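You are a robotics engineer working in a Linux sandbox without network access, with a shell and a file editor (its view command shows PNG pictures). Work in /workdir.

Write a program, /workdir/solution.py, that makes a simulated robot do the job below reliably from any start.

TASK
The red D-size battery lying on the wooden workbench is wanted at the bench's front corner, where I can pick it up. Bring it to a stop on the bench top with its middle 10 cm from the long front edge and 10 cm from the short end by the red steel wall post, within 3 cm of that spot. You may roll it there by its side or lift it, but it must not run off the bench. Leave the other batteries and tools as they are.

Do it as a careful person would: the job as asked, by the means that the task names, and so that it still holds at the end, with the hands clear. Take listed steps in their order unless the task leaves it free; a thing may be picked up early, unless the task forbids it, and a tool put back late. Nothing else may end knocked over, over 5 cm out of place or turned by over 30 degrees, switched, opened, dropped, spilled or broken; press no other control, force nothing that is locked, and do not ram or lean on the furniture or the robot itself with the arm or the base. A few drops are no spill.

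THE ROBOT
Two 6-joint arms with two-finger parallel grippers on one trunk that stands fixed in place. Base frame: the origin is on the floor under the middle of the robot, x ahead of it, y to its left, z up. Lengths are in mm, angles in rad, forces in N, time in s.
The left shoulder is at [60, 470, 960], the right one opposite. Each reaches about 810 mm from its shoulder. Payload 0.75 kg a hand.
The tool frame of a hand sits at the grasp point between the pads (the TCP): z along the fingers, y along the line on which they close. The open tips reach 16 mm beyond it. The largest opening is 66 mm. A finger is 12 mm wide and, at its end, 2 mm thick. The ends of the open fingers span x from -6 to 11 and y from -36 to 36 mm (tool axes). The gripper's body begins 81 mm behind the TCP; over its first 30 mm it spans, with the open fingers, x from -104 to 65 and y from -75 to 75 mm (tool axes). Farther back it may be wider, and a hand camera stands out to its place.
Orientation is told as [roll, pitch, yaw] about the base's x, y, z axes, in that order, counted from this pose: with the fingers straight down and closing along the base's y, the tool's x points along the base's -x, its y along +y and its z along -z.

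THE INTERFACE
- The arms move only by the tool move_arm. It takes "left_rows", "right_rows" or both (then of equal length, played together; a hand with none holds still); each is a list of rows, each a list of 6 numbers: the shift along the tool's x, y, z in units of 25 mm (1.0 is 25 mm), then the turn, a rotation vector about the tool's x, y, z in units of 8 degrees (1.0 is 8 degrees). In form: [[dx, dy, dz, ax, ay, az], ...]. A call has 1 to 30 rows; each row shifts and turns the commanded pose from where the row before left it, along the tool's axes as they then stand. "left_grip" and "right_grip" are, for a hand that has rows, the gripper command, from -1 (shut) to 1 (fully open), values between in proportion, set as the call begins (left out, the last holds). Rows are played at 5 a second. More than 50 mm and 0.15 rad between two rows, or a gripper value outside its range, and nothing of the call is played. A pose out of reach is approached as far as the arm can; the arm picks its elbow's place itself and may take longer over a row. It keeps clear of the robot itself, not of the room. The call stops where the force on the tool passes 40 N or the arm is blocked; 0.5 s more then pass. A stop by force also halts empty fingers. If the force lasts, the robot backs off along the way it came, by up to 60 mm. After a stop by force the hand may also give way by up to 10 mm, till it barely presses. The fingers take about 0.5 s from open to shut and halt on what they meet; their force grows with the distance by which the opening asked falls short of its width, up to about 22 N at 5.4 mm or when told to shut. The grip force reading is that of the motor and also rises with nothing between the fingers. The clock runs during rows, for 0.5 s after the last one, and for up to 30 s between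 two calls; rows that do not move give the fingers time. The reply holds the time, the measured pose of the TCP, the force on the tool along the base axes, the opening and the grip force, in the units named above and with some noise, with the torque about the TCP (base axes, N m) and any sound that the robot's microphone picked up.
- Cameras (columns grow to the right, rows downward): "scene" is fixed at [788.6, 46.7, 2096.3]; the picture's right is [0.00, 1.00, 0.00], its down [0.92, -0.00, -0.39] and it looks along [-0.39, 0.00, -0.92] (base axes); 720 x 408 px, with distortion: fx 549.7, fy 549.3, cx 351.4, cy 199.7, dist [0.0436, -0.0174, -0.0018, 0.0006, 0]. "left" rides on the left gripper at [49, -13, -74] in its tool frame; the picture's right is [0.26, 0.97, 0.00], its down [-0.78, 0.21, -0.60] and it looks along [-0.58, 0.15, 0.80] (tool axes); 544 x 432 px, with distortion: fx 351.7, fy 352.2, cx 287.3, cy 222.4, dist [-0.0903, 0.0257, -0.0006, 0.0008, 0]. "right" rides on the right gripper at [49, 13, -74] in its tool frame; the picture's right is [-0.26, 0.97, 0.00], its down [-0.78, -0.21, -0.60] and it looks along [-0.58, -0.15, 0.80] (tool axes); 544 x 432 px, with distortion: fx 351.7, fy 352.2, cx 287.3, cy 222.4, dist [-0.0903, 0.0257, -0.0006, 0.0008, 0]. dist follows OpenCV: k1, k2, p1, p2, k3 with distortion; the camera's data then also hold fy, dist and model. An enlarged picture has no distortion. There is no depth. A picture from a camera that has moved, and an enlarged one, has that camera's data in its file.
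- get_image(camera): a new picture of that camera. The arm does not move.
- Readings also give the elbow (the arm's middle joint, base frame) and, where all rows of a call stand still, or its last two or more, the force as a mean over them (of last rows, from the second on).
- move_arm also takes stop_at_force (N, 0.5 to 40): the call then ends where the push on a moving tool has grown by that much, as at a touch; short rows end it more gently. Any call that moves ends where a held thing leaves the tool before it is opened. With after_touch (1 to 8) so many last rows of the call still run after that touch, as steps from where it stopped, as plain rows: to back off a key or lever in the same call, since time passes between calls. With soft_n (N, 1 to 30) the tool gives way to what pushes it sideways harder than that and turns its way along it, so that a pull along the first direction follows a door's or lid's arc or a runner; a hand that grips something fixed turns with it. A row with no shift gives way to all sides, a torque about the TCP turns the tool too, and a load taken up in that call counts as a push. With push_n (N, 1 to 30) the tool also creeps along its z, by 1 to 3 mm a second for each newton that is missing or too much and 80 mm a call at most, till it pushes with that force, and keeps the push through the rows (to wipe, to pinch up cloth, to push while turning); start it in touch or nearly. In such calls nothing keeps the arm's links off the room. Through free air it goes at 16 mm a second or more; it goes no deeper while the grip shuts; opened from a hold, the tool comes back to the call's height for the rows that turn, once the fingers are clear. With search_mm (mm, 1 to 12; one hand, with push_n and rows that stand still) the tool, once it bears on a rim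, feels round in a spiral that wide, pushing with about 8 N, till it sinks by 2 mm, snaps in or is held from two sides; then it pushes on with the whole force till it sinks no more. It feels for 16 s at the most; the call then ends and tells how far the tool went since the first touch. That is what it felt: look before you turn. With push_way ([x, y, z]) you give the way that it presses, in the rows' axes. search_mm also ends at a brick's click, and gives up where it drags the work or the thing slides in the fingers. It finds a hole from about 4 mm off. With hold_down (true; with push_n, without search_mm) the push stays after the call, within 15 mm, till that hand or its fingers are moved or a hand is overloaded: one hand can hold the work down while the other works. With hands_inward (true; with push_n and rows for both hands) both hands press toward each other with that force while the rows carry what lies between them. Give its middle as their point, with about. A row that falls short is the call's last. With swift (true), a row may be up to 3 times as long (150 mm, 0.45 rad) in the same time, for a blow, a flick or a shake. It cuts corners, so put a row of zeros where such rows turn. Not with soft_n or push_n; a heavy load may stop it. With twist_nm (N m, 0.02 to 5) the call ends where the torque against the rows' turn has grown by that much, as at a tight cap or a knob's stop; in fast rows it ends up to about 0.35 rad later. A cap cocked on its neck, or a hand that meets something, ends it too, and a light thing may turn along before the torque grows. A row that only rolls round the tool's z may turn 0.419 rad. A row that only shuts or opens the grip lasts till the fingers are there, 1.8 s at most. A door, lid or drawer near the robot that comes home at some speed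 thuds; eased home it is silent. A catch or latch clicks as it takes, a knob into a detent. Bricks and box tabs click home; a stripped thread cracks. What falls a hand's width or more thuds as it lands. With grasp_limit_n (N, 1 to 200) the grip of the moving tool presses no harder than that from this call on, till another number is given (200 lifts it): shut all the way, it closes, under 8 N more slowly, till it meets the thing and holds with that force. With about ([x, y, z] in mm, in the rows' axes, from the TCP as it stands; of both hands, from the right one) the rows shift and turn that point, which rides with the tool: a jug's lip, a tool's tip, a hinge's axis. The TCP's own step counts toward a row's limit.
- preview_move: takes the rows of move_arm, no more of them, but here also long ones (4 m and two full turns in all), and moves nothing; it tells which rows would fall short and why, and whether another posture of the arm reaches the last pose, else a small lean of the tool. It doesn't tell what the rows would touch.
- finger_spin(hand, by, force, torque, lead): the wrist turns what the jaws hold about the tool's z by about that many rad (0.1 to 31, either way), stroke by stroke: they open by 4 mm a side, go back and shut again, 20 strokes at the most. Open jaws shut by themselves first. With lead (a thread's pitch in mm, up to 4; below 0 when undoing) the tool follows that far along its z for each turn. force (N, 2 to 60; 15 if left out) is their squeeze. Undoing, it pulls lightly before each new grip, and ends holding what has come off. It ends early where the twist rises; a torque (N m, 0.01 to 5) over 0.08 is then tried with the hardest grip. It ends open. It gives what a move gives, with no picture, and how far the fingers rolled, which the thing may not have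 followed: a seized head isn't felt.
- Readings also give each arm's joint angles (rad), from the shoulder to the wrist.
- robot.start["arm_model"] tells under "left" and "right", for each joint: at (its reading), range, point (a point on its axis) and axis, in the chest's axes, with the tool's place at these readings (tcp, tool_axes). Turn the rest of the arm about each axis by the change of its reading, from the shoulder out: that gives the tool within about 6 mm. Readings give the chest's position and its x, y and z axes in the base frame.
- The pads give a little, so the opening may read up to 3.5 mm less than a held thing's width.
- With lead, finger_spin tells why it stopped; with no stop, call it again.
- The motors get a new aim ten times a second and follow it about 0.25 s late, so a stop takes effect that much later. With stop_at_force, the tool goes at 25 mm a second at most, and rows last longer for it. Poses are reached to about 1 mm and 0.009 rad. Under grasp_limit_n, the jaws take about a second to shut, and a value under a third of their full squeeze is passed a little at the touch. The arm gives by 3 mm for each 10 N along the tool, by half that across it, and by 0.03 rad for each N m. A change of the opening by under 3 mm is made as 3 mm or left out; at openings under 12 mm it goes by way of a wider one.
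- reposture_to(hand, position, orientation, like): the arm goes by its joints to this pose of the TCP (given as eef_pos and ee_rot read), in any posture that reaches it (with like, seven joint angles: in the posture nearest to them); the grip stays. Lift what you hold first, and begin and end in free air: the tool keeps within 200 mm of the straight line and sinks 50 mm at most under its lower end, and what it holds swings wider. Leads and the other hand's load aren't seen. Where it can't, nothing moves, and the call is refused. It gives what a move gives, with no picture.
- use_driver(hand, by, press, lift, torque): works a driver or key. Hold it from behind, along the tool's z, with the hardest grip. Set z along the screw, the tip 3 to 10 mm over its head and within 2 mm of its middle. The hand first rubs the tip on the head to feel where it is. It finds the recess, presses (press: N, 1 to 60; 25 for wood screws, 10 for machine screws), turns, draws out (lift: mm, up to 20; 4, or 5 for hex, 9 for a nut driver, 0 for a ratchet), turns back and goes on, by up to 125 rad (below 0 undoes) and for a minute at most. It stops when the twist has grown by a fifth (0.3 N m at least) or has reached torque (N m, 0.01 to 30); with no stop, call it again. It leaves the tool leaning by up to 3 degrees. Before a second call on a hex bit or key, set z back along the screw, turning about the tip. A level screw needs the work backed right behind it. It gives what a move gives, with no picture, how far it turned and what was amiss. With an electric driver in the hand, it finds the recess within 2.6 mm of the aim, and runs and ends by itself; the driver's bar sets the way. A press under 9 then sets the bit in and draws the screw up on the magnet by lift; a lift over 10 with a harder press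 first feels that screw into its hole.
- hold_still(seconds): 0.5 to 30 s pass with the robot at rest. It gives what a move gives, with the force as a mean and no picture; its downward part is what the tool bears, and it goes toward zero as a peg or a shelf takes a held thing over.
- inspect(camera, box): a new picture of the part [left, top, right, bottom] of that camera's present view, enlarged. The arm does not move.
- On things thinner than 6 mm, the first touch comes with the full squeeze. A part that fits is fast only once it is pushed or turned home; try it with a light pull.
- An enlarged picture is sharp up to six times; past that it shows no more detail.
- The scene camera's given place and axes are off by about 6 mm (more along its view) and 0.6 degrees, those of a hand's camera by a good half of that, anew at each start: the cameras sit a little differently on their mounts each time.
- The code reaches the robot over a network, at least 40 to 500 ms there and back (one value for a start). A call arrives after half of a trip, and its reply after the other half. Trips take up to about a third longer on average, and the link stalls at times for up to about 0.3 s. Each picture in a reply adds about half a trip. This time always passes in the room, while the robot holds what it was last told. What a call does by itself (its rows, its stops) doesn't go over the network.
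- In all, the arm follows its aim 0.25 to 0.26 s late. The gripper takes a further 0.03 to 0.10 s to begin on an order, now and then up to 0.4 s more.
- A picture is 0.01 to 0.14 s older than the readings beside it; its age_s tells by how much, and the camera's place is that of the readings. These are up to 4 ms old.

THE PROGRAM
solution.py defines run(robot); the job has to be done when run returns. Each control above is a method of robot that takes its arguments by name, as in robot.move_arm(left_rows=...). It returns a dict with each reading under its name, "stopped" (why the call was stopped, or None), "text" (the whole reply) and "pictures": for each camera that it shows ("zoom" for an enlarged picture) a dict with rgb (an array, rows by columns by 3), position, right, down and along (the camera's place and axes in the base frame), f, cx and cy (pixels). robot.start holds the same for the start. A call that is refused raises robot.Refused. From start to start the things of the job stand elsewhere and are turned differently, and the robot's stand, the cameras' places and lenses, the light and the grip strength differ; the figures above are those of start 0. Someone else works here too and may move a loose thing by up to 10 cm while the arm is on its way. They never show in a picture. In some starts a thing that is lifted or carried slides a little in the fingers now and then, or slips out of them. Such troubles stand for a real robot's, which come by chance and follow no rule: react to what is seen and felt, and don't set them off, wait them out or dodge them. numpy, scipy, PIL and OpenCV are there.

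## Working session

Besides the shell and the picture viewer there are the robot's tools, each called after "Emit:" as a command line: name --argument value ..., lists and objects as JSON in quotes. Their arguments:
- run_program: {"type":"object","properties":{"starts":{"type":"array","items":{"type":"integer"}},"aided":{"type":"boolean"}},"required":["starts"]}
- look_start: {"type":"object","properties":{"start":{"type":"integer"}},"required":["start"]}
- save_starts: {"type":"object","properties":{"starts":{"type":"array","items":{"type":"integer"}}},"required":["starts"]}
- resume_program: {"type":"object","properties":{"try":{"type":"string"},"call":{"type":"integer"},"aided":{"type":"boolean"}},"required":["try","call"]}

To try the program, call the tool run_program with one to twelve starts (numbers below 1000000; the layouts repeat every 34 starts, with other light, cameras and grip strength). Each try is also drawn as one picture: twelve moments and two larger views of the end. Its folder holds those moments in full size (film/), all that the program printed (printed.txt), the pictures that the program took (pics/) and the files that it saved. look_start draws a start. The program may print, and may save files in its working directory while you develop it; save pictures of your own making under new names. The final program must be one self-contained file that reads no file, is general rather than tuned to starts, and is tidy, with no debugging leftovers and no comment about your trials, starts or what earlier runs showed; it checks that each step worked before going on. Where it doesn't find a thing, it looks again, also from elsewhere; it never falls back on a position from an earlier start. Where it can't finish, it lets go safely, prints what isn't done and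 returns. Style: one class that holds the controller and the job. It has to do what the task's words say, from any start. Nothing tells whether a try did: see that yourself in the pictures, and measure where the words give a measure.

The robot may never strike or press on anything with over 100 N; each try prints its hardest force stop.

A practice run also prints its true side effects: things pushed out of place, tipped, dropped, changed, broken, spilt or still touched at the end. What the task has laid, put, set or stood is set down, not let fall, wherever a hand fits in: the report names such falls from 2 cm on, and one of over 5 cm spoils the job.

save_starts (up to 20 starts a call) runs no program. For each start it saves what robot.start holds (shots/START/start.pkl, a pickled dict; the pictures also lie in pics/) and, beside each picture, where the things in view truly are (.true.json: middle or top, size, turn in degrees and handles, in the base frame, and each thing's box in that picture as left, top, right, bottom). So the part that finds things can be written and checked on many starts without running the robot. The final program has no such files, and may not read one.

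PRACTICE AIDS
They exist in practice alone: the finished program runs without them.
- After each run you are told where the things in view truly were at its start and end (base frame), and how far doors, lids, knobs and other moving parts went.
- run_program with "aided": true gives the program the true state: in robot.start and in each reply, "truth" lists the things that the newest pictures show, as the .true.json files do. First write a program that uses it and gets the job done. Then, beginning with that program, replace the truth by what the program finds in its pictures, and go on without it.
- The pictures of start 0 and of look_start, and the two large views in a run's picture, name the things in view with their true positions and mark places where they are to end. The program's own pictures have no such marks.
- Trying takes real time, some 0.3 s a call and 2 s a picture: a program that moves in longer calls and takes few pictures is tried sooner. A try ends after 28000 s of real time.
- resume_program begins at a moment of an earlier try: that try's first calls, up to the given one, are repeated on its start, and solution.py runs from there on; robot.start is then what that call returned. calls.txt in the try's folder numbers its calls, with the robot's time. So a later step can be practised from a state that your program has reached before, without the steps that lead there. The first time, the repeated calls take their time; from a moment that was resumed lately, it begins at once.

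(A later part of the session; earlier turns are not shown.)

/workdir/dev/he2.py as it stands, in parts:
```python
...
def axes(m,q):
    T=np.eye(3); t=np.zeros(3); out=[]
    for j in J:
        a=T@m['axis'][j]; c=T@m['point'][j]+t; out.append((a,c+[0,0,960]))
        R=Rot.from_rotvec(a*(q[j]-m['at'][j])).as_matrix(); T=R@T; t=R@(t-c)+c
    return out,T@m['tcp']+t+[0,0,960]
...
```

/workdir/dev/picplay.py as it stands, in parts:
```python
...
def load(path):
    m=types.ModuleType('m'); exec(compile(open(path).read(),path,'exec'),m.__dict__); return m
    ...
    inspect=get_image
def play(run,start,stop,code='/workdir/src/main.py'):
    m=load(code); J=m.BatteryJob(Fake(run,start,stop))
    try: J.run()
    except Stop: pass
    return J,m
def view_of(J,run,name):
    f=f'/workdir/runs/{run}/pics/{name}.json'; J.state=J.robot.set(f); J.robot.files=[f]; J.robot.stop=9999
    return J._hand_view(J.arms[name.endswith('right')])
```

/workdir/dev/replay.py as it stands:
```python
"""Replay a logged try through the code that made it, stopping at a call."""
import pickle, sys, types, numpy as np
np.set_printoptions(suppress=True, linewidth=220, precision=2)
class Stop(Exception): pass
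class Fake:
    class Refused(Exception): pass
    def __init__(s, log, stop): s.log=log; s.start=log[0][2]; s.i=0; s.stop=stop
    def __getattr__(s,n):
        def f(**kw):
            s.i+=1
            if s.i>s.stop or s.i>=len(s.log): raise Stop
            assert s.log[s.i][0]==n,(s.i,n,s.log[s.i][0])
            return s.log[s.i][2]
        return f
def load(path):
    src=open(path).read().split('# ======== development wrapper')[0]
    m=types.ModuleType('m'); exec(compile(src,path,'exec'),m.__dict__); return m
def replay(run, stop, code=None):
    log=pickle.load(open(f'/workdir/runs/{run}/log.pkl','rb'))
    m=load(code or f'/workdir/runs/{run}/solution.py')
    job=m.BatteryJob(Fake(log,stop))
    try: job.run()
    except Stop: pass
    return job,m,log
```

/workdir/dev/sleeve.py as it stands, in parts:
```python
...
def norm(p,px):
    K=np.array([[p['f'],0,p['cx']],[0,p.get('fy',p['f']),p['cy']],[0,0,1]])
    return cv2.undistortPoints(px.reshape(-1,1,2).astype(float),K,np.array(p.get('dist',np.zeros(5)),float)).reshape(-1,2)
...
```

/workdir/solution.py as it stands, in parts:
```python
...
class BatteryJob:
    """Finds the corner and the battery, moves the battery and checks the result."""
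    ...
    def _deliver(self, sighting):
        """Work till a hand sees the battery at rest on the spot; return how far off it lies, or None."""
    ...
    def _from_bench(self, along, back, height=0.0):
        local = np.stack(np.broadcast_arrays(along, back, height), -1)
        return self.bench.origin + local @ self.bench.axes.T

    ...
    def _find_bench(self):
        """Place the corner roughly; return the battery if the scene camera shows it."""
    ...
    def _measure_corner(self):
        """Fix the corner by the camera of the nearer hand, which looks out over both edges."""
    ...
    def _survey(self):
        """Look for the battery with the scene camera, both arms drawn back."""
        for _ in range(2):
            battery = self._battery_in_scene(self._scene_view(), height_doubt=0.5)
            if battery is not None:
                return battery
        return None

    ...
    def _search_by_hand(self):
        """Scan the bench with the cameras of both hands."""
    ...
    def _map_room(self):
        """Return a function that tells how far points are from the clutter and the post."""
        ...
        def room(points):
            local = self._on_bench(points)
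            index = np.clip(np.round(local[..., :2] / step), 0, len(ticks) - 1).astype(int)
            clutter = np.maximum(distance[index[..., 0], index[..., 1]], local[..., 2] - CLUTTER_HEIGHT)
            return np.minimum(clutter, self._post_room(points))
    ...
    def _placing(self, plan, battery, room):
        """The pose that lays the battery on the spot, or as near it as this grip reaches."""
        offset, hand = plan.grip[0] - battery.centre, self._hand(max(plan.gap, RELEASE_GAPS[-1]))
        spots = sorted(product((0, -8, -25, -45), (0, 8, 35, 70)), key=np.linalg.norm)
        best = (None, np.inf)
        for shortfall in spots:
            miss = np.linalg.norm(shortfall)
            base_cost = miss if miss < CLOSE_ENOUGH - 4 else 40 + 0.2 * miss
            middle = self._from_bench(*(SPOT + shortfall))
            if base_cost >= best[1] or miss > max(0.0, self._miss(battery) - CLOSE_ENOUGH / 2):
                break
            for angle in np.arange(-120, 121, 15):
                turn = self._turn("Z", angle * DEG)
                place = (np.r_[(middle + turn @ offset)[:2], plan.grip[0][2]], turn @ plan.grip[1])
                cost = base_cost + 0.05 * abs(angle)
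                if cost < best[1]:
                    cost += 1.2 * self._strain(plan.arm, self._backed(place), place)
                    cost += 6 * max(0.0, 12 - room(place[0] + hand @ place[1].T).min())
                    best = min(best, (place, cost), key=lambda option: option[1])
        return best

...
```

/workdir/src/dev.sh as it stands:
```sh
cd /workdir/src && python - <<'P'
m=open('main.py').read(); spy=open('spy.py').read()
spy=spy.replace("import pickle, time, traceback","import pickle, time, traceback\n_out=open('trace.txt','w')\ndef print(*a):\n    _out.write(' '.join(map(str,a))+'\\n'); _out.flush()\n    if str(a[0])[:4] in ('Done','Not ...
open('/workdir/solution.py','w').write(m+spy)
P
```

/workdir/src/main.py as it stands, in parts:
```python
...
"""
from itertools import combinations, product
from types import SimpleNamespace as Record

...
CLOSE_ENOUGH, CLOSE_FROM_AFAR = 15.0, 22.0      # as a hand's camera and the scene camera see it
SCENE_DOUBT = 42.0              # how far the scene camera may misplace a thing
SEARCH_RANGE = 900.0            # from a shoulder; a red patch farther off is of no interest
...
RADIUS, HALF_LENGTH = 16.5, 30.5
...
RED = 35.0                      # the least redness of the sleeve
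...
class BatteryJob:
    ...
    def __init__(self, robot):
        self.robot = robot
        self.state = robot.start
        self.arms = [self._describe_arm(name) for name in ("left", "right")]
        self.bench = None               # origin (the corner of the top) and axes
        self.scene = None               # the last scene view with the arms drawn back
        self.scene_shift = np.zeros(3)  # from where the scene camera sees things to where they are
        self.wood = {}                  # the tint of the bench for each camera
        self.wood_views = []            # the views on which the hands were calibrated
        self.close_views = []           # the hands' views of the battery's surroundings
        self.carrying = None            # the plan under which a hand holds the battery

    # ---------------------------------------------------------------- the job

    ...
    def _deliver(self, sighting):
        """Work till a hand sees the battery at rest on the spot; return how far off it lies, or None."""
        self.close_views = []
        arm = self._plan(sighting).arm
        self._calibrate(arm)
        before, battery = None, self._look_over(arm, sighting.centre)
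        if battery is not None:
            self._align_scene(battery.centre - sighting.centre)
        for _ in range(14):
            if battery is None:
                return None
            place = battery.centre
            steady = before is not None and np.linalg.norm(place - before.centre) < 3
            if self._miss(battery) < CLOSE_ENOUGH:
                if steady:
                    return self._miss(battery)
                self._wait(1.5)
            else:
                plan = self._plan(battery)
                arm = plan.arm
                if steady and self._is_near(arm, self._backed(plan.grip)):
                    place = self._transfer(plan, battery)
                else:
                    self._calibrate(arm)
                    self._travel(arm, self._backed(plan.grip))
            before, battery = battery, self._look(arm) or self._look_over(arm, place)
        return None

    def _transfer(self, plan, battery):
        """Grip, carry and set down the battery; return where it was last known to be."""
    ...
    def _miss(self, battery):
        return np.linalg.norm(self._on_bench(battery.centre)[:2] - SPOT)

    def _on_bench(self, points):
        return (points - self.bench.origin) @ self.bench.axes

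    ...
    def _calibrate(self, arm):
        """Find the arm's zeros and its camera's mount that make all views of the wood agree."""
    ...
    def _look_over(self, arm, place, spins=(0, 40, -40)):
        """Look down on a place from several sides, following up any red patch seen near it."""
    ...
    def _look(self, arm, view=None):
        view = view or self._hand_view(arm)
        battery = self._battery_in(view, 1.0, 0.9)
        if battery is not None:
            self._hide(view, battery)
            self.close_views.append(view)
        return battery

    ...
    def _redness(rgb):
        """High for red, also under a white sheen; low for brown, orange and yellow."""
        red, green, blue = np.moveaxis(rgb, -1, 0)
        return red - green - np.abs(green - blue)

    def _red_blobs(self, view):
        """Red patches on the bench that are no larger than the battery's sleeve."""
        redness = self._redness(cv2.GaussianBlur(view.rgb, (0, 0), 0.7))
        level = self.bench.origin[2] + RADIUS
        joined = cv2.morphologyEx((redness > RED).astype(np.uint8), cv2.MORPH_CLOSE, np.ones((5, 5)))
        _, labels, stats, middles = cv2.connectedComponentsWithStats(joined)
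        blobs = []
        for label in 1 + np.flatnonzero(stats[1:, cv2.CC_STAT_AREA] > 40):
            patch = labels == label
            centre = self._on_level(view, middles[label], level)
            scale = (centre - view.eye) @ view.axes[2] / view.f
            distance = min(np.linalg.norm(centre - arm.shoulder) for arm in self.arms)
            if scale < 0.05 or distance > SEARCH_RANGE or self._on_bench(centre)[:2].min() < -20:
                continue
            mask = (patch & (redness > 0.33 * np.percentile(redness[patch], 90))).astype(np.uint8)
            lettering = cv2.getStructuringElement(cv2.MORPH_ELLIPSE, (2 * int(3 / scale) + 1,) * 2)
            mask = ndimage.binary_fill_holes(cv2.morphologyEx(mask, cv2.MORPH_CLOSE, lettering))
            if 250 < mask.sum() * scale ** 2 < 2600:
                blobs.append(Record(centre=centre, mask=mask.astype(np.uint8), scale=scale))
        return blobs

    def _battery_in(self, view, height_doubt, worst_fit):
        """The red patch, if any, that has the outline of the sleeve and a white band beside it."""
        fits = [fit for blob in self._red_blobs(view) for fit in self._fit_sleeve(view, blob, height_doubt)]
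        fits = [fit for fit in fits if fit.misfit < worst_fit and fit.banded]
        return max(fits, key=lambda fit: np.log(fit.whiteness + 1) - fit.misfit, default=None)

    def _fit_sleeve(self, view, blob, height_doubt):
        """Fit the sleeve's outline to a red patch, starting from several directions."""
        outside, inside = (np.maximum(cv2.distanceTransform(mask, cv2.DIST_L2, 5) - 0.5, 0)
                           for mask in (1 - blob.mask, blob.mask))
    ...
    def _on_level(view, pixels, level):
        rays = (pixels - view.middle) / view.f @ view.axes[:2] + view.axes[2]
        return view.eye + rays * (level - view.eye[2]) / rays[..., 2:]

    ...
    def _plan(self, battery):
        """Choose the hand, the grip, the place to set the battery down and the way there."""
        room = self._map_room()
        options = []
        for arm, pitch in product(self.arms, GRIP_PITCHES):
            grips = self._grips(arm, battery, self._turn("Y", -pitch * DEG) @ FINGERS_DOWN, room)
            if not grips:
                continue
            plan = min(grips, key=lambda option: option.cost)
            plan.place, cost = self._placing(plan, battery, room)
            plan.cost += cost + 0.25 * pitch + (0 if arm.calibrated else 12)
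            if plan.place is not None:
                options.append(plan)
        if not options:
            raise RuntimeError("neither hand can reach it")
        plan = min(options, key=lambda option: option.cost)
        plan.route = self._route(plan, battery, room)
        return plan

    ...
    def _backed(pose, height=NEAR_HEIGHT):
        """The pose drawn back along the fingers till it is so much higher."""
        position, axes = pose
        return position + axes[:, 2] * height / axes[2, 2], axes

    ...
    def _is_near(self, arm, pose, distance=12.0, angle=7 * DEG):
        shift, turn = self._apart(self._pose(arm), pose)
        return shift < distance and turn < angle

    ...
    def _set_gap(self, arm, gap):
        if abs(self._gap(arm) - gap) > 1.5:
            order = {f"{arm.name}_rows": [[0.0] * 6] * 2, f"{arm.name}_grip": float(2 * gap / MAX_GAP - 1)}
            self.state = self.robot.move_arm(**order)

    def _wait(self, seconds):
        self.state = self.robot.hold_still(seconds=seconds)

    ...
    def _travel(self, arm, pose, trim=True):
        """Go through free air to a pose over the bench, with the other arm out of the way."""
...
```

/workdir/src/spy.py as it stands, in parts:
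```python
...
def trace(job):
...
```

View /workdir/dev/a.png

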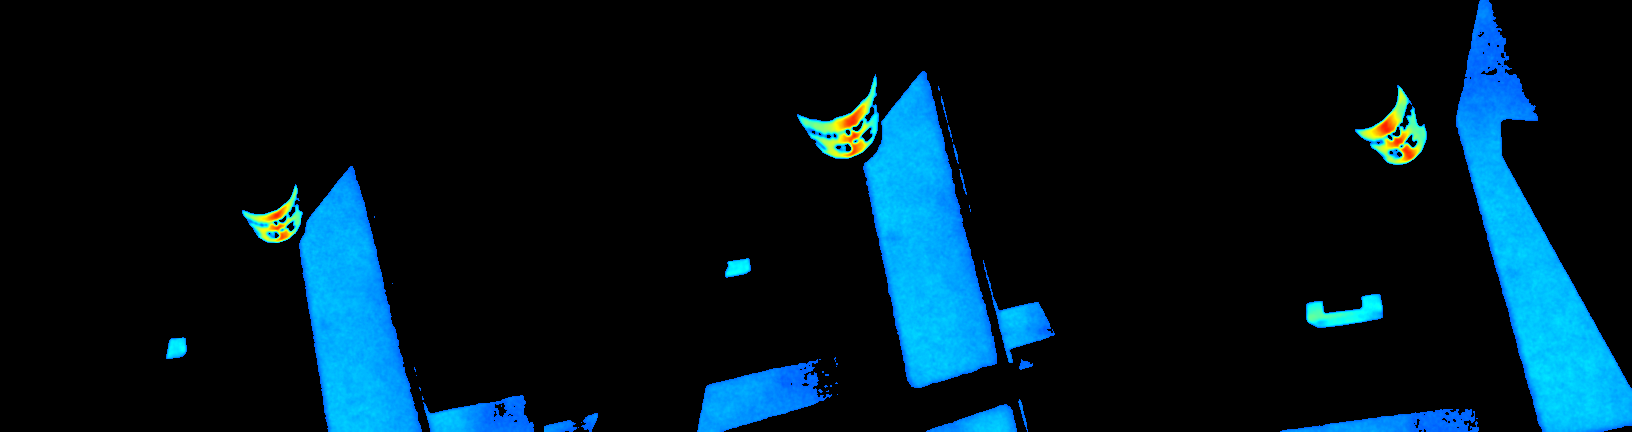

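```bash
cd /workdir; cp src/main.py src/main_v4.py; python - <<'P'
p='src/main.py'; s=open(p).read()
def rep(a,b):
    global s
    assert s.count(a)==1,a
    s=s.replace(a,b)
old=s[s.index('    def _red_blobs(self, view):'):s.index('    def _battery_in(self, view, height_doubt, worst_fit):')]
new='''    def _red_blobs(self, view):
        """Red patches on the bench; a higher redness parts the sleeve from the duller post behind it."""
        redness = self._redness(cv2.GaussianBlur(view.rgb, (0, 0), 0.7))
        blobs = []
        for least in RED * np.array([1.0, 1.7, 2.3]):
            joined = cv2.morphologyEx((redness > least).astype(np.uint8), cv2.MORPH_CLOSE, np.ones((5, 5)))
            _, labels, stats, middles = cv2.connectedComponentsWithStats(joined)
            for label in 1 + np.flatnonzero(stats[1:, cv2.CC_STAT_AREA] > 40):
                patch = labels == label
                peak = np.percentile(redness[patch], 90)
                blob = self._blob(view, patch & (redness > 0.33 * peak), middles[label])
                if blob is not None and peak > 1.25 * least:
                    blobs.append(blob)
                    redness[patch] = 0
        return blobs

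    def _blob(self, view, patch, middle):
        """A patch with its lettering filled in, if it lies on the bench and has the sleeve's size."""
        centre = self._on_level(view, middle, self.bench.origin[2] + RADIUS)
        scale = (centre - view.eye) @ view.axes[2] / view.f
        distance = min(np.linalg.norm(centre - arm.shoulder) for arm in self.arms)
        if scale < 0.05 or distance > SEARCH_RANGE or self._on_bench(centre)[:2].min() < -20:
            return None
        lettering = cv2.getStructuringElement(cv2.MORPH_ELLIPSE, (2 * int(3 / scale) + 1,) * 2)
        mask = ndimage.binary_fill_holes(cv2.morphologyEx(patch.astype(np.uint8), cv2.MORPH_CLOSE, lettering))
        if not 250 < mask.sum() * scale ** 2 < 2600:
            return None
        return Record(centre=centre, mask=mask.astype(np.uint8), scale=scale)

'''
rep(old,new)
rep('''        for _ in range(14):
            if battery is None:
                return None
            place = battery.centre
            steady = before is not None and np.linalg.norm(place - before.centre) < 3
            if self._miss(battery) < CLOSE_ENOUGH:
                if steady:
                    return self._miss(battery)
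                self._wait(1.5)
            else:
                plan = self._plan(battery)
                arm = plan.arm
                if steady and self._is_near(arm, self._backed(plan.grip)):
                    place = self._transfer(plan, battery)
                else:
                    self._calibrate(arm)
                    self._travel(arm, self._backed(plan.grip))
            before, battery = battery, self._look(arm) or self._look_over(arm, place)
        return None
''','''        approaches = 0
        for _ in range(16):
            if battery is None:
                return None
            place = battery.centre
            drift = np.inf if before is None else np.linalg.norm(place - before.centre)
            if self._miss(battery) < CLOSE_ENOUGH:
                if drift < STEADY:
                    return self._miss(battery)
                self._wait(1.5)
            else:
                plan = self._plan(battery)
                arm = plan.arm
                ready = drift < STEADY and self._is_near(arm, self._backed(plan.grip))
                if not ready:
                    self._calibrate(arm)
                    self._travel(arm, self._backed(plan.grip))
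                    approaches += 1
                # Where no second look from above the grip succeeds, two looks from elsewhere will do.
                if ready or (approaches > 3 and drift < 2 * STEADY):
                    place, approaches = self._transfer(plan, battery), 0
            before, battery = battery, self._look(arm) or self._look_over(arm, place)
        return None
''')
rep('''SCENE_DOUBT = 42.0 ''','''STEADY = 3.0                    # two sightings of a battery at rest differ by less
SCENE_DOUBT = 42.0 ''')
rep('''        arm = plan.arm
        self._set_gap(arm, plan.gap)
''','''        arm = plan.arm
        self.attempts[plan.kind] += 1
        self._set_gap(arm, plan.gap)
''')
rep('''        self.carrying = None            # the plan under which a hand holds the battery
''','''        self.carrying = None            # the plan under which a hand holds the battery
        self.attempts = Counter()       # by hand and lean; a grip that keeps failing gives way to another
''')
rep('''            plan.cost += cost + 0.25 * pitch + (0 if arm.calibrated else 12)
''','''            plan.kind = (arm.name, pitch)
            plan.cost += (cost + 0.25 * pitch + (0 if arm.calibrated else 12)
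                          + 12 * max(0, self.attempts[plan.kind] - 1))
''')
rep("from itertools import combinations, product\n","from collections import Counter\nfrom itertools import combinations, product\n")
open(p,'w').write(s)
P
awk 'length>110' src/main.py; cd dev; cat t_det.py; echo ------; cat t_bat.py; python - <<'P'
from picplay import *
import time
J,m=play('026_start129',129,36)
for n in ('036','039','041','044','047','050','053','058','063','068','121'):
    v=view_of(J,'026_start129',n+'_right'); t=time.process_time(); b=J._battery_in(v,1.0,0.9)
    print(n,'blobs',len(J._red_blobs(v)),None if b is None else (b.centre,round(np.degrees(b.yaw)%360),round(b.misfit,2)),round(time.process_time()-t,2))
P
```

```text
"""Detection on all logged pictures with truth: zooms and hand views."""
from replay import *
import glob,re,cv2,multiprocessing as mp
from types import SimpleNamespace as Record
m=load(sys.argv[1])
def one(d):
    try: L=pickle.load(open(d+'/log.pkl','rb')); tr=open(d+'/trace.txt').read()
    except Exception: return []
    J=m.BatteryJob(Record(start=L[0][2])); out=[]
    g=re.search(r'_measure_corner \[(.*?)\] (\S+)',tr)
    if not g: return []
    J.bench=Record(origin=np.r_[np.array(g.group(1).split(),float)[:2],930.],axes=J._turn('Z',np.radians(float(g.group(2)))))
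    looked={int(x) for x in re.findall(r'\[\s*(\d+) .*_battery_in ',tr)}
    for i in sorted(looked):
        n,k,r=L[i]
        if 'pictures' not in r or not r['pictures']: continue
        cam,p=list(r['pictures'].items())[0]
        T=[t for t in r.get('truth',[]) if t['name']=='d-size battery' and 940<t['centre'][2]<948]
        v=J._view(p,None)
        vis=False
        if T:
            c=np.array(T[0]['centre']); y=np.radians(T[0]['yaw'])
            px=J._project(v,J._rims(v,c,y,(-30,24))); H,W=v.clear.shape
            vis=(px.min()>6 and px[:,0].max()<W-6 and px[:,1].max()<H-6)
        b=J._battery_in(v,3.0 if cam!='zoom' else 10.,9)
        out.append((d[8:],i,cam,bool(vis),None if b is None else (b.misfit,float(np.linalg.norm((b.centre-c)[:2])) if T else 999,(np.degrees(b.yaw-y)+180)%360-180 if T else 999)))
    return out
if __name__=='__main__':
    with mp.Pool() as p: R=sum(p.map(one,sorted(glob.glob('../runs/01[0345789]*')+glob.glob('../runs/020*'))),[])
    pickle.dump(R,open(sys.argv[2],'wb'))
    for z in (True,False):
        S=[r for r in R if (r[2]=='zoom')==z and r[3]]
        F=np.array([r[4][0] if r[4] else 9 for r in S])
        print('zoom' if z else 'hand',len(S),'misfit pct',np.percentile(F,[50,75,90,95,99]),'>0.9',(F>.9).sum())
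        for r in S:
            if not r[4] or r[4][0]>.75 or abs(r[4][2])>8: print('  ',r[:3],r[4] and np.round(r[4],2))
    print('not wholly in view but fitted <1.3:'); 
    for r in R:
        if not r[3] and r[4] and r[4][0]<1.3: print('  ',r[:3],np.round(r[4],2))
------
import pickle,numpy as np,sys
L=pickle.load(open(f'../runs/{sys.argv[1]}/log.pkl','rb'))
for i in range(int(sys.argv[2]),int(sys.argv[3])+1):
    n,k,r=L[i]
    if 't' not in r: continue
    a='left' if 'left_rows' in k else 'right' if 'right_rows' in k else a
    B=[t for t in r.get('truth',[]) if t['name']=='d-size battery']
    B=min(B,key=lambda t:np.linalg.norm(np.array(t['centre'])-r[a+'_eef_pos'])) if B else None
    print(i,n,len(k.get(a+'_rows',[])),r['t'],r[a+'_eef_pos'],r[a+'_force'],r[a+'_finger_gap'],r[a+'_gripper_force'],B and (B['centre'],B['yaw'],B.get('tilt'),(np.array(B['centre'])-r[a+'_eef_pos']).round(1).tolist()),(r['stopped'] or '')[:70],r.get('sound',''))
036 blobs 1 (array([421.4,  26.4, 945.9]), 75, np.float64(0.38)) 0.17
039 blobs 2 (array([467.6,  96.5, 944.8]), 70, np.float64(0.49)) 0.29
041 blobs 1 (array([470.4, 102.5, 942.2]), 70, np.float64(0.81)) 0.19
044 blobs 1 (array([466.7,  94.8, 945.5]), 70, np.float64(0.42)) 0.14
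047 blobs 1 (array([470.6, 102.6, 942.3]), 70, np.float64(0.73)) 0.18
050 blobs 1 (array([466.5,  94.9, 945.5]), 70, np.float64(0.43)) 0.16
053 blobs 1 (array([470. , 102.3, 942.3]), 71, np.float64(0.64)) 0.16
058 blobs 1 (array([470. , 101.8, 942.3]), 71, np.float64(0.65)) 0.18
063 blobs 1 (array([470.7, 102.7, 941.8]), 70, np.float64(0.8)) 0.17
068 blobs 1 (array([469.6, 101.9, 942.5]), 71, np.float64(0.71)) 0.23
121 blobs 1 (array([468.6,  97.2, 944.6]), 70, np.float64(0.55)) 0.18
```

```bash
cd /workdir; python - <<'P'
s=open('src/main.py').read()
a="                patch = labels == label\n                peak = np.percentile(redness[patch], 90)\n                blob = self._blob(view, patch & (redness > 0.33 * peak), middles[label])\n"
assert a in s
open('dev/var_dil.py','w').write(s.replace(a,"                peak = np.percentile(redness[labels == label], 90)\n                patch = ndimage.binary_dilation(labels == label, iterations=2)\n                blob = self._blob(view, patch & (redness > 0.33 * peak), middles[label])\n"))
P
cd dev; python - <<'P'
from picplay import *
J,m=play('026_start129',129,36,'var_dil.py')
for n in ('036','039','041','044','047','050','053','058','063','068','121'):
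    v=view_of(J,'026_start129',n+'_right'); b=J._battery_in(v,1.0,0.9)
    print(n,'blobs',len(J._red_blobs(v)),None if b is None else (b.centre,round(np.degrees(b.yaw)%360),round(b.misfit,2)))
P
sed -i "s#glob.glob('../runs/020\*')#glob.glob('../runs/02[0137]*')#" t_det.py
for v in ../src/main_v4.py ../src/main.py var_dil.py; do echo "=== $v"; OMP_NUM_THREADS=1 python t_det.py $v det_$(basename $v .py).pkl; done
```

```text
036 blobs 1 (array([421.4,  26.4, 945.9]), 75, np.float64(0.38))
039 blobs 2 (array([467.6,  96.5, 944.8]), 70, np.float64(0.49))
041 blobs 1 (array([468.2,  97.1, 944.5]), 70, np.float64(0.68))
044 blobs 1 (array([466.7,  94.8, 945.5]), 70, np.float64(0.42))
047 blobs 1 (array([468. ,  97.3, 944.6]), 71, np.float64(0.63))
050 blobs 1 (array([466.5,  94.9, 945.5]), 70, np.float64(0.43))
053 blobs 1 (array([467.9,  97.6, 944.5]), 71, np.float64(0.6))
058 blobs 1 (array([467.8,  96.7, 944.5]), 70, np.float64(0.52))
063 blobs 1 (array([468.5,  97.4, 944.3]), 70, np.float64(0.67))
068 blobs 1 (array([467.7,  97.5, 944.5]), 71, np.float64(0.58))
121 blobs 1 (array([468.6,  97.2, 944.6]), 70, np.float64(0.55))
=== ../src/main_v4.py
zoom 107 misfit pct [0.14 0.16 0.18 0.19 0.2 ] >0.9 0
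hand 245 misfit pct [0.32 0.4  0.52 0.6  1.79] >0.9 5
   ('010_start3', 55, 'left') [  2.02 154.6   19.76]
   ('013_start29', 32, 'right') [ 0.87 19.38 -3.82]
   ('017_start32', 28, 'left') [ 1.39 10.12  0.81]
   ('017_start32', 61, 'left') [ 1.49 10.15  0.92]
   ('017_start33', 75, 'left') [ 0.88 13.25  1.29]
   ('017_start33', 77, 'left') [ 0.89 13.21  1.31]
   ('019_start33', 104, 'right') [ 2.53 18.83  4.71]
   ('021_start45', 51, 'left') [  0.41  19.44 176.6 ]
   ('021_start63', 30, 'right') [ 0.84 10.86 -4.22]
   ('023_start15', 38, 'right') [   0.45   14.4  -176.96]
   ('023_start2', 33, 'left') [  2.28  41.24 171.8 ]
not wholly in view but fitted <1.3:
   ('010_start17', 44, 'right') [0.29 8.87 4.25]
   ('013_start16', 56, 'left') [0.21 9.53 0.48]
   ('013_start29', 43, 'right') [ 0.73 14.59 -3.89]
   ('014_start10', 61, 'left') [ 0.52 10.84  1.01]
   ('015_start22', 58, 'left') [0.17 5.84 0.39]
   ('017_start25', 55, 'left') [0.23 3.65 0.23]
   ('017_start31', 36, 'left') [ 0.47  5.75 -1.18]
   ('019_start33', 145, 'right') [0.18 7.26 0.16]
   ('019_start9', 28, 'left') [ 0.26 10.46 -2.64]
   ('021_start45', 65, 'left') [ 0.39  8.67 -1.89]
   ('021_start45', 67, 'left') [ 0.42  8.6  -1.91]
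   ('021_start67', 54, 'left') [ 0.99 11.67  5.04]
   ('021_start67', 67, 'left') [1.17 3.87 1.85]
   ('021_start67', 80, 'left') [1.19 4.62 2.02]
   ('021_start67', 105, 'left') [0.94 4.47 1.54]
   ('021_start67', 107, 'left') [0.98 4.69 1.38]
=== ../src/main.py
zoom 107 misfit pct [0.14 0.16 0.18 0.19 0.2 ] >0.9 0
hand 245 misfit pct [0.32 0.4  0.52 0.6  1.79] >0.9 5
   ('010_start3', 55, 'left') [  2.02 154.6   19.76]
   ('013_start29', 32, 'right') [ 0.87 19.38 -3.82]
   ('017_start32', 28, 'left') [ 1.39 10.12  0.81]
   ('017_start32', 61, 'left') [ 1.49 10.15  0.92]
   ('017_start33', 75, 'left') [ 0.88 13.25  1.29]
   ('017_start33', 77, 'left') [ 0.89 13.21  1.31]
   ('019_start33', 104, 'right') [ 2.53 18.83  4.71]
   ('021_start45', 51, 'left') [  0.41  19.44 176.6 ]
   ('021_start63', 30, 'right') [ 0.84 10.86 -4.22]
   ('023_start15', 38, 'right') [   0.45   14.4  -176.96]
   ('023_start2', 33, 'left') [  2.28  41.24 171.8 ]
not wholly in view but fitted <1.3:
   ('010_start17', 44, 'right') [0.29 8.87 4.25]
   ('013_start16', 56, 'left') [0.21 9.53 0.48]
   ('013_start29', 43, 'right') [ 0.73 14.59 -3.89]
   ('014_start10', 61, 'left') [ 0.52 10.84  1.01]
   ('015_start22', 58, 'left') [0.17 5.84 0.39]
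   ('017_start25', 55, 'left') [0.23 3.65 0.23]
   ('017_start31', 36, 'left') [ 0.47  5.75 -1.18]
   ('019_start33', 145, 'right') [0.18 7.26 0.16]
   ('019_start9', 28, 'left') [ 0.26 10.46 -2.64]
   ('021_start45', 65, 'left') [ 0.39  8.67 -1.89]
   ('021_start45', 67, 'left') [ 0.42  8.6  -1.91]
   ('021_start67', 54, 'left') [ 0.99 11.67  5.04]
   ('021_start67', 67, 'left') [1.17 3.87 1.85]
   ('021_start67', 80, 'left') [1.19 4.62 2.02]
   ('021_start67', 105, 'left') [0.94 4.47 1.54]
   ('021_start67', 107, 'left') [0.98 4.69 1.38]
=== var_dil.py
zoom 107 misfit pct [0.15 0.17 0.18 0.19 0.21] >0.9 0
hand 245 misfit pct [0.31 0.4  0.51 0.59 1.79] >0.9 5
   ('010_start3', 55, 'left') [  2.02 154.6   19.76]
   ('013_start29', 32, 'right') [ 0.83 18.84 -3.86]
   ('017_start32', 28, 'left') [ 1.39 10.12  0.81]
   ('017_start32', 61, 'left') [ 1.49 10.15  0.92]
   ('017_start33', 75, 'left') [ 0.88 13.25  1.29]
   ('017_start33', 77, 'left') [ 0.89 13.21  1.31]
   ('019_start33', 104, 'right') [ 2.54  7.32 10.07]
   ('021_start45', 51, 'left') [  0.41  19.44 176.6 ]
   ('021_start63', 30, 'right') [ 0.84 10.86 -4.22]
   ('023_start15', 38, 'right') [   0.45   14.4  -176.96]
   ('023_start2', 33, 'left') [  2.33  40.88 169.94]
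not wholly in view but fitted <1.3:
   ('010_start17', 44, 'right') [0.29 8.87 4.25]
   ('013_start16', 56, 'left') [0.21 9.53 0.48]
   ('013_start29', 43, 'right') [ 0.71 14.14 -4.02]
   ('014_start10', 61, 'left') [ 0.52 10.84  1.01]
   ('015_start22', 58, 'left') [0.17 5.84 0.39]
   ('017_start25', 55, 'left') [0.23 3.65 0.23]
   ('017_start31', 36, 'left') [ 0.47  5.75 -1.18]
   ('019_start33', 145, 'right') [0.18 7.26 0.16]
   ('019_start9', 28, 'left') [ 0.26 10.46 -2.64]
   ('021_start45', 65, 'left') [ 0.39  8.67 -1.89]
   ('021_start45', 67, 'left') [ 0.42  8.6  -1.91]
   ('021_start67', 54, 'left') [ 0.99 11.67  5.04]
   ('021_start67', 67, 'left') [1.17 3.87 1.85]
   ('021_start67', 80, 'left') [1.19 4.62 2.02]
   ('021_start67', 105, 'left') [0.94 4.47 1.54]
   ('021_start67', 107, 'left') [0.98 4.69 1.38]
```

```bash
cd /workdir; cp dev/var_dil.py src/main.py; grep -E "^\[ *(4[7-9]|5[0-5]) .*_battery_in" runs/021_start45/trace.txt | cut -c1-220; grep -E "^\[ *(3[4-9]|4[0-3]) .*_battery_in" runs/023_start15/trace.txt | cut -c1-220
python - <<'P'
import pickle,cv2,numpy as np,glob,re
ims=[]
for d,i in (('021_start45',51),('023_start15',38),('023_start2',33)):
    L=pickle.load(open(f'runs/{d}/log.pkl','rb')); ims.append(list(L[i][2]['pictures'].values())[0]['rgb'][:,:,::-1])
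cv2.imwrite('dev/a.png',np.hstack(ims))
n=0
for f in sorted(glob.glob('runs/0[12]*/trace.txt')):
    for l in open(f):
        m=re.search(r'_battery_in (\w+) .* yaw (\d+) fit (\S+) white (\d+) truth \(array\(.*\), (\S+)\)',l)
        if m:
            n+=1; e=(float(m.group(2))-float(m.group(5))+180)%360-180
            if abs(e)>15: print(f,l[:200].strip())
print(n)
P
```

```text
[ 49   138s cpu 0.1] _battery_in left [542.3  -9.1 946. ] uv [115.4 224.9  16.9] yaw 303 fit 0.27 white 302 truth (array([542.,  -9., 946.]), -55.0)
[ 51   143s cpu 0.2] _battery_in left [542.3  -8.4 945.9] uv [114.8 225.4  16.7] yaw 304 fit 0.37 white 288 truth (array([542.,  -9., 946.]), -55.0)
[ 35    92s cpu 0.3] _battery_in right [485.  -69.8 948.1] uv [ 78.1 191.8  17.4] yaw 291 fit 0.21 white 353 truth (array([489., -75., 946.]), -70.0)
[ 38   102s cpu 0.2] _battery_in right [485.3 -69.8 947.9] uv [ 78.3 192.   17.2] yaw 291 fit 0.31 white 345 truth (array([489., -75., 946.]), -70.0)
362
```

View /workdir/dev/a.png

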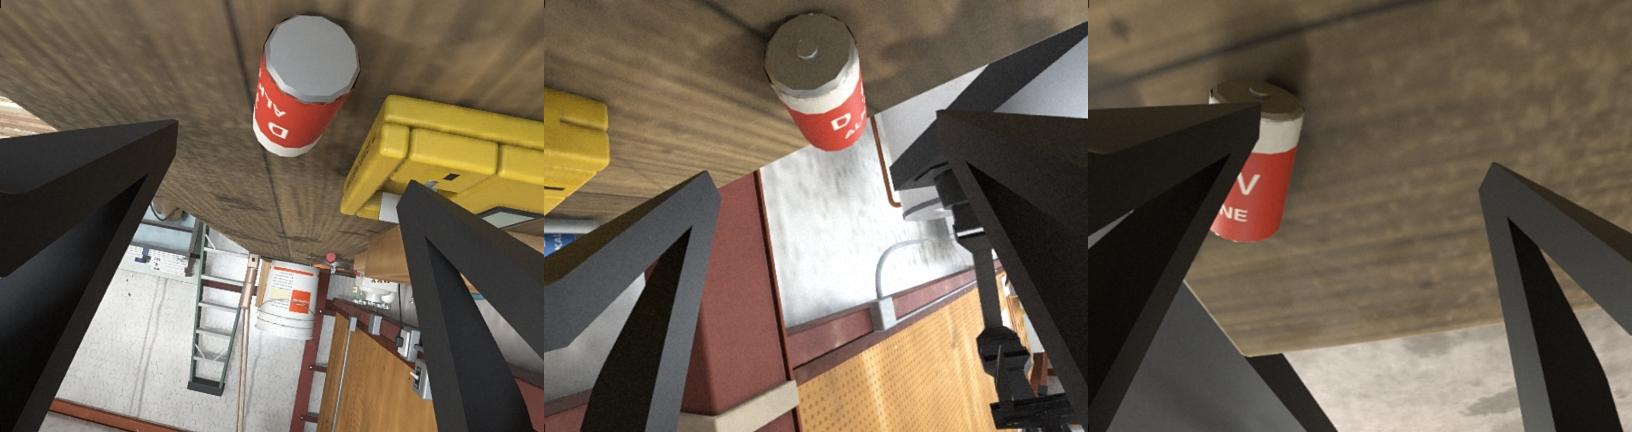

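```bash
cd /workdir; sh src/dev.sh; awk 'length>110' src/main.py
```

```text
(no output)
```

Emit:
resume_program --try "026_start129" --call 29 --aided true

```text
start 129: the program ran to its end; ended at 221 s after 63 calls; force stops 0; side effects: none; picture: runs/029_start129/film.png
truly, at the start (base frame, mm): d-size battery middle [420.0, 23.0, 946.0], turned 75.0 degrees; battery tester minus contact middle [599.0, 60.0, 957.0], slid to -0.0 (shut 0.0, open 8.0); battery tester middle [642.0, 48.0, 948.0], turned -45.0 degrees; battery tester test button middle [700.0, 33.0, 967.0], slid to -0.0 (shut 0.0, open 4.0)
truly, at the end (base frame, mm): d-size battery middle [408.0, -53.0, 946.0], turned 69.0 degrees
truly, parts that move: battery tester minus contact slides from 0 (shut) to 8 (open) mm: -0 at the start, -0 to -0 on the way, -0 at the end; battery tester test button slides from 0 (shut) to 4 (open) mm: -0 at the start, -0 to -0 on the way, -0 at the end; left nail slides from 0 (shut) to 26 (open) mm: 0 at the start, 0 to 0 on the way, 0 at the end
Done: the battery rests 2 mm from the spot; the hands are clear.
```

```bash
cd /workdir; grep -E "_battery_in|_plan|_still" runs/029_start129/trace.txt | cut -c1-200; cat > src/stress.sh <<'S'
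sh /workdir/src/dev.sh; cd /workdir; python - <<'P'
s=open('solution.py').read()
a="cost = base_cost + 0.05 * abs(angle)"
assert a in s
s=s.replace(a,"cost = base_cost + (0.05 * abs(angle) if PREF is None else 0.25*abs(angle-PREF))")
s+='''
PREF=None
def _stress(self):
    global SPOT,PREF
    import builtins
    battery=self._find_bench(); self._measure_corner()
    rng=np.random.default_rng(int(self.robot.log[-1][2]['t']*1000))
    home=SPOT.copy(); b0=self._on_bench(battery.centre)[:2]; room=self._map_room(); out=[]
    for k in range(3):
        while True:
            a=rng.uniform(0,7); t=b0+rng.uniform(60,100)*np.array([np.cos(a),np.sin(a)])
            if t.min()>32 and room(self._from_bench(*t))>30 and np.linalg.norm(t-home)>30: break
        SPOT,PREF=t,rng.uniform(-90,90); print('=== LAY',t,PREF)
        try: m0=self._deliver(self._survey() or self._search_by_hand())
        except RuntimeError as e: m0=str(e)
        SPOT,PREF=home,None; self.attempts.clear(); b=self._survey(); print('=== FETCH'); n=len(self.robot.log)
        where=None if b is None else np.r_[self._on_bench(b.centre)[:2],np.degrees(b.yaw)%360].round()
        for tries in range(1,4):
            miss=self._deliver(b or self._search_by_hand()); b=self._survey()
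            if miss is not None: break
        out.append(f"{where} laid {m0 if m0 is None or isinstance(m0,str) else round(m0)} -> {None if miss is None else round(miss)} in {len(self.robot.log)-n} calls/{tries}"); self.attempts.clear()
    print('Done stress: '+' | '.join(out))
BatteryJob._do_job=_stress
'''
open('solution.py','w').write(s)
P
S
sh src/stress.sh; python -m py_compile solution.py
```

```text
[  5    95s cpu 0.2] _battery_in scene [461.3  90.6 948.9] uv [ 46.4 244.6  28.9] yaw 70 fit 0.08 white 272 truth (array([466.,  91., 947.]), 70.0)
[ 25   148s cpu 0.5] _plan right cost 19 gap 66.0 tilt 45 roll 0 skew -0 grip [461.3  90.6 952.1] q [ 50.5  56.9  39.4  20.5  42.2 -29.6] place [100.  100.   23.1] via [ 70.4 167.9  41.1]
[ 28   159s cpu 0.2] _battery_in right [466.9  95.1 945.4] uv [ 41.7 242.9  16.5] yaw 70 fit 0.42 white 384 truth (array([466.,  91., 947.]), 70.0)
[ 28   159s cpu 0.4] _plan right cost 23 gap 66.0 tilt 45 roll 0 skew 0 grip [463.5  85.7 952.1] q [ 50.   56.2  40.8  21.1  41.7 -30.4] place [104.1  90.9  23.1] via [ 75.  162.3  41.1]
[ 30   165s cpu 0.2] _battery_in right [468.   97.9 944.5] uv [ 40.4 245.7  15.5] yaw 71 fit 0.67 white 313 truth (array([466.,  91., 947.]), 70.0)
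[ 30   165s cpu 0.5] _plan right cost 21 gap 66.0 tilt 45 roll 0 skew 0 grip [464.8  88.5 952.1] q [ 49.8  57.4  38.5  22.1  43.3 -32. ] place [104.3  91.   23.1] via [ 74.6 163.8  41.1]
[ 32   168s cpu 0.2] _battery_in right [467.4  96.5 945. ] uv [ 41.1 244.2  16. ] yaw 70 fit 0.60 white 348 truth (array([466.,  91., 947.]), 70.0)
[ 32   168s cpu 0.5] _plan right cost 19 gap 66.0 tilt 45 roll 0 skew 0 grip [464.1  87.  952.1] q [ 49.9  56.8  39.7  21.6  42.5 -31.2] place [104.2  90.9  23.1] via [ 74.8 163.   41.1]
[ 34   170s cpu 0.0] _still_there True
[ 57   206s cpu 0.2] _battery_in right [411.  -47.3 944.1] uv [101.6 102.2  15.1] yaw 70 fit 0.46 white 378 truth (array([408., -53., 946.]), 69.0)
[ 59   208s cpu 0.2] _battery_in right [410.3 -48.2 944.6] uv [101.8 101.   15.6] yaw 70 fit 0.44 white 366 truth (array([408., -53., 946.]), 69.0)
[ 63   220s cpu 0.1] _battery_in scene [409.8 -47.2 945.5] uv [100.6 101.4  16.5] yaw 70 fit 0.13 white 284 truth (array([408., -53., 946.]), 69.0)
```

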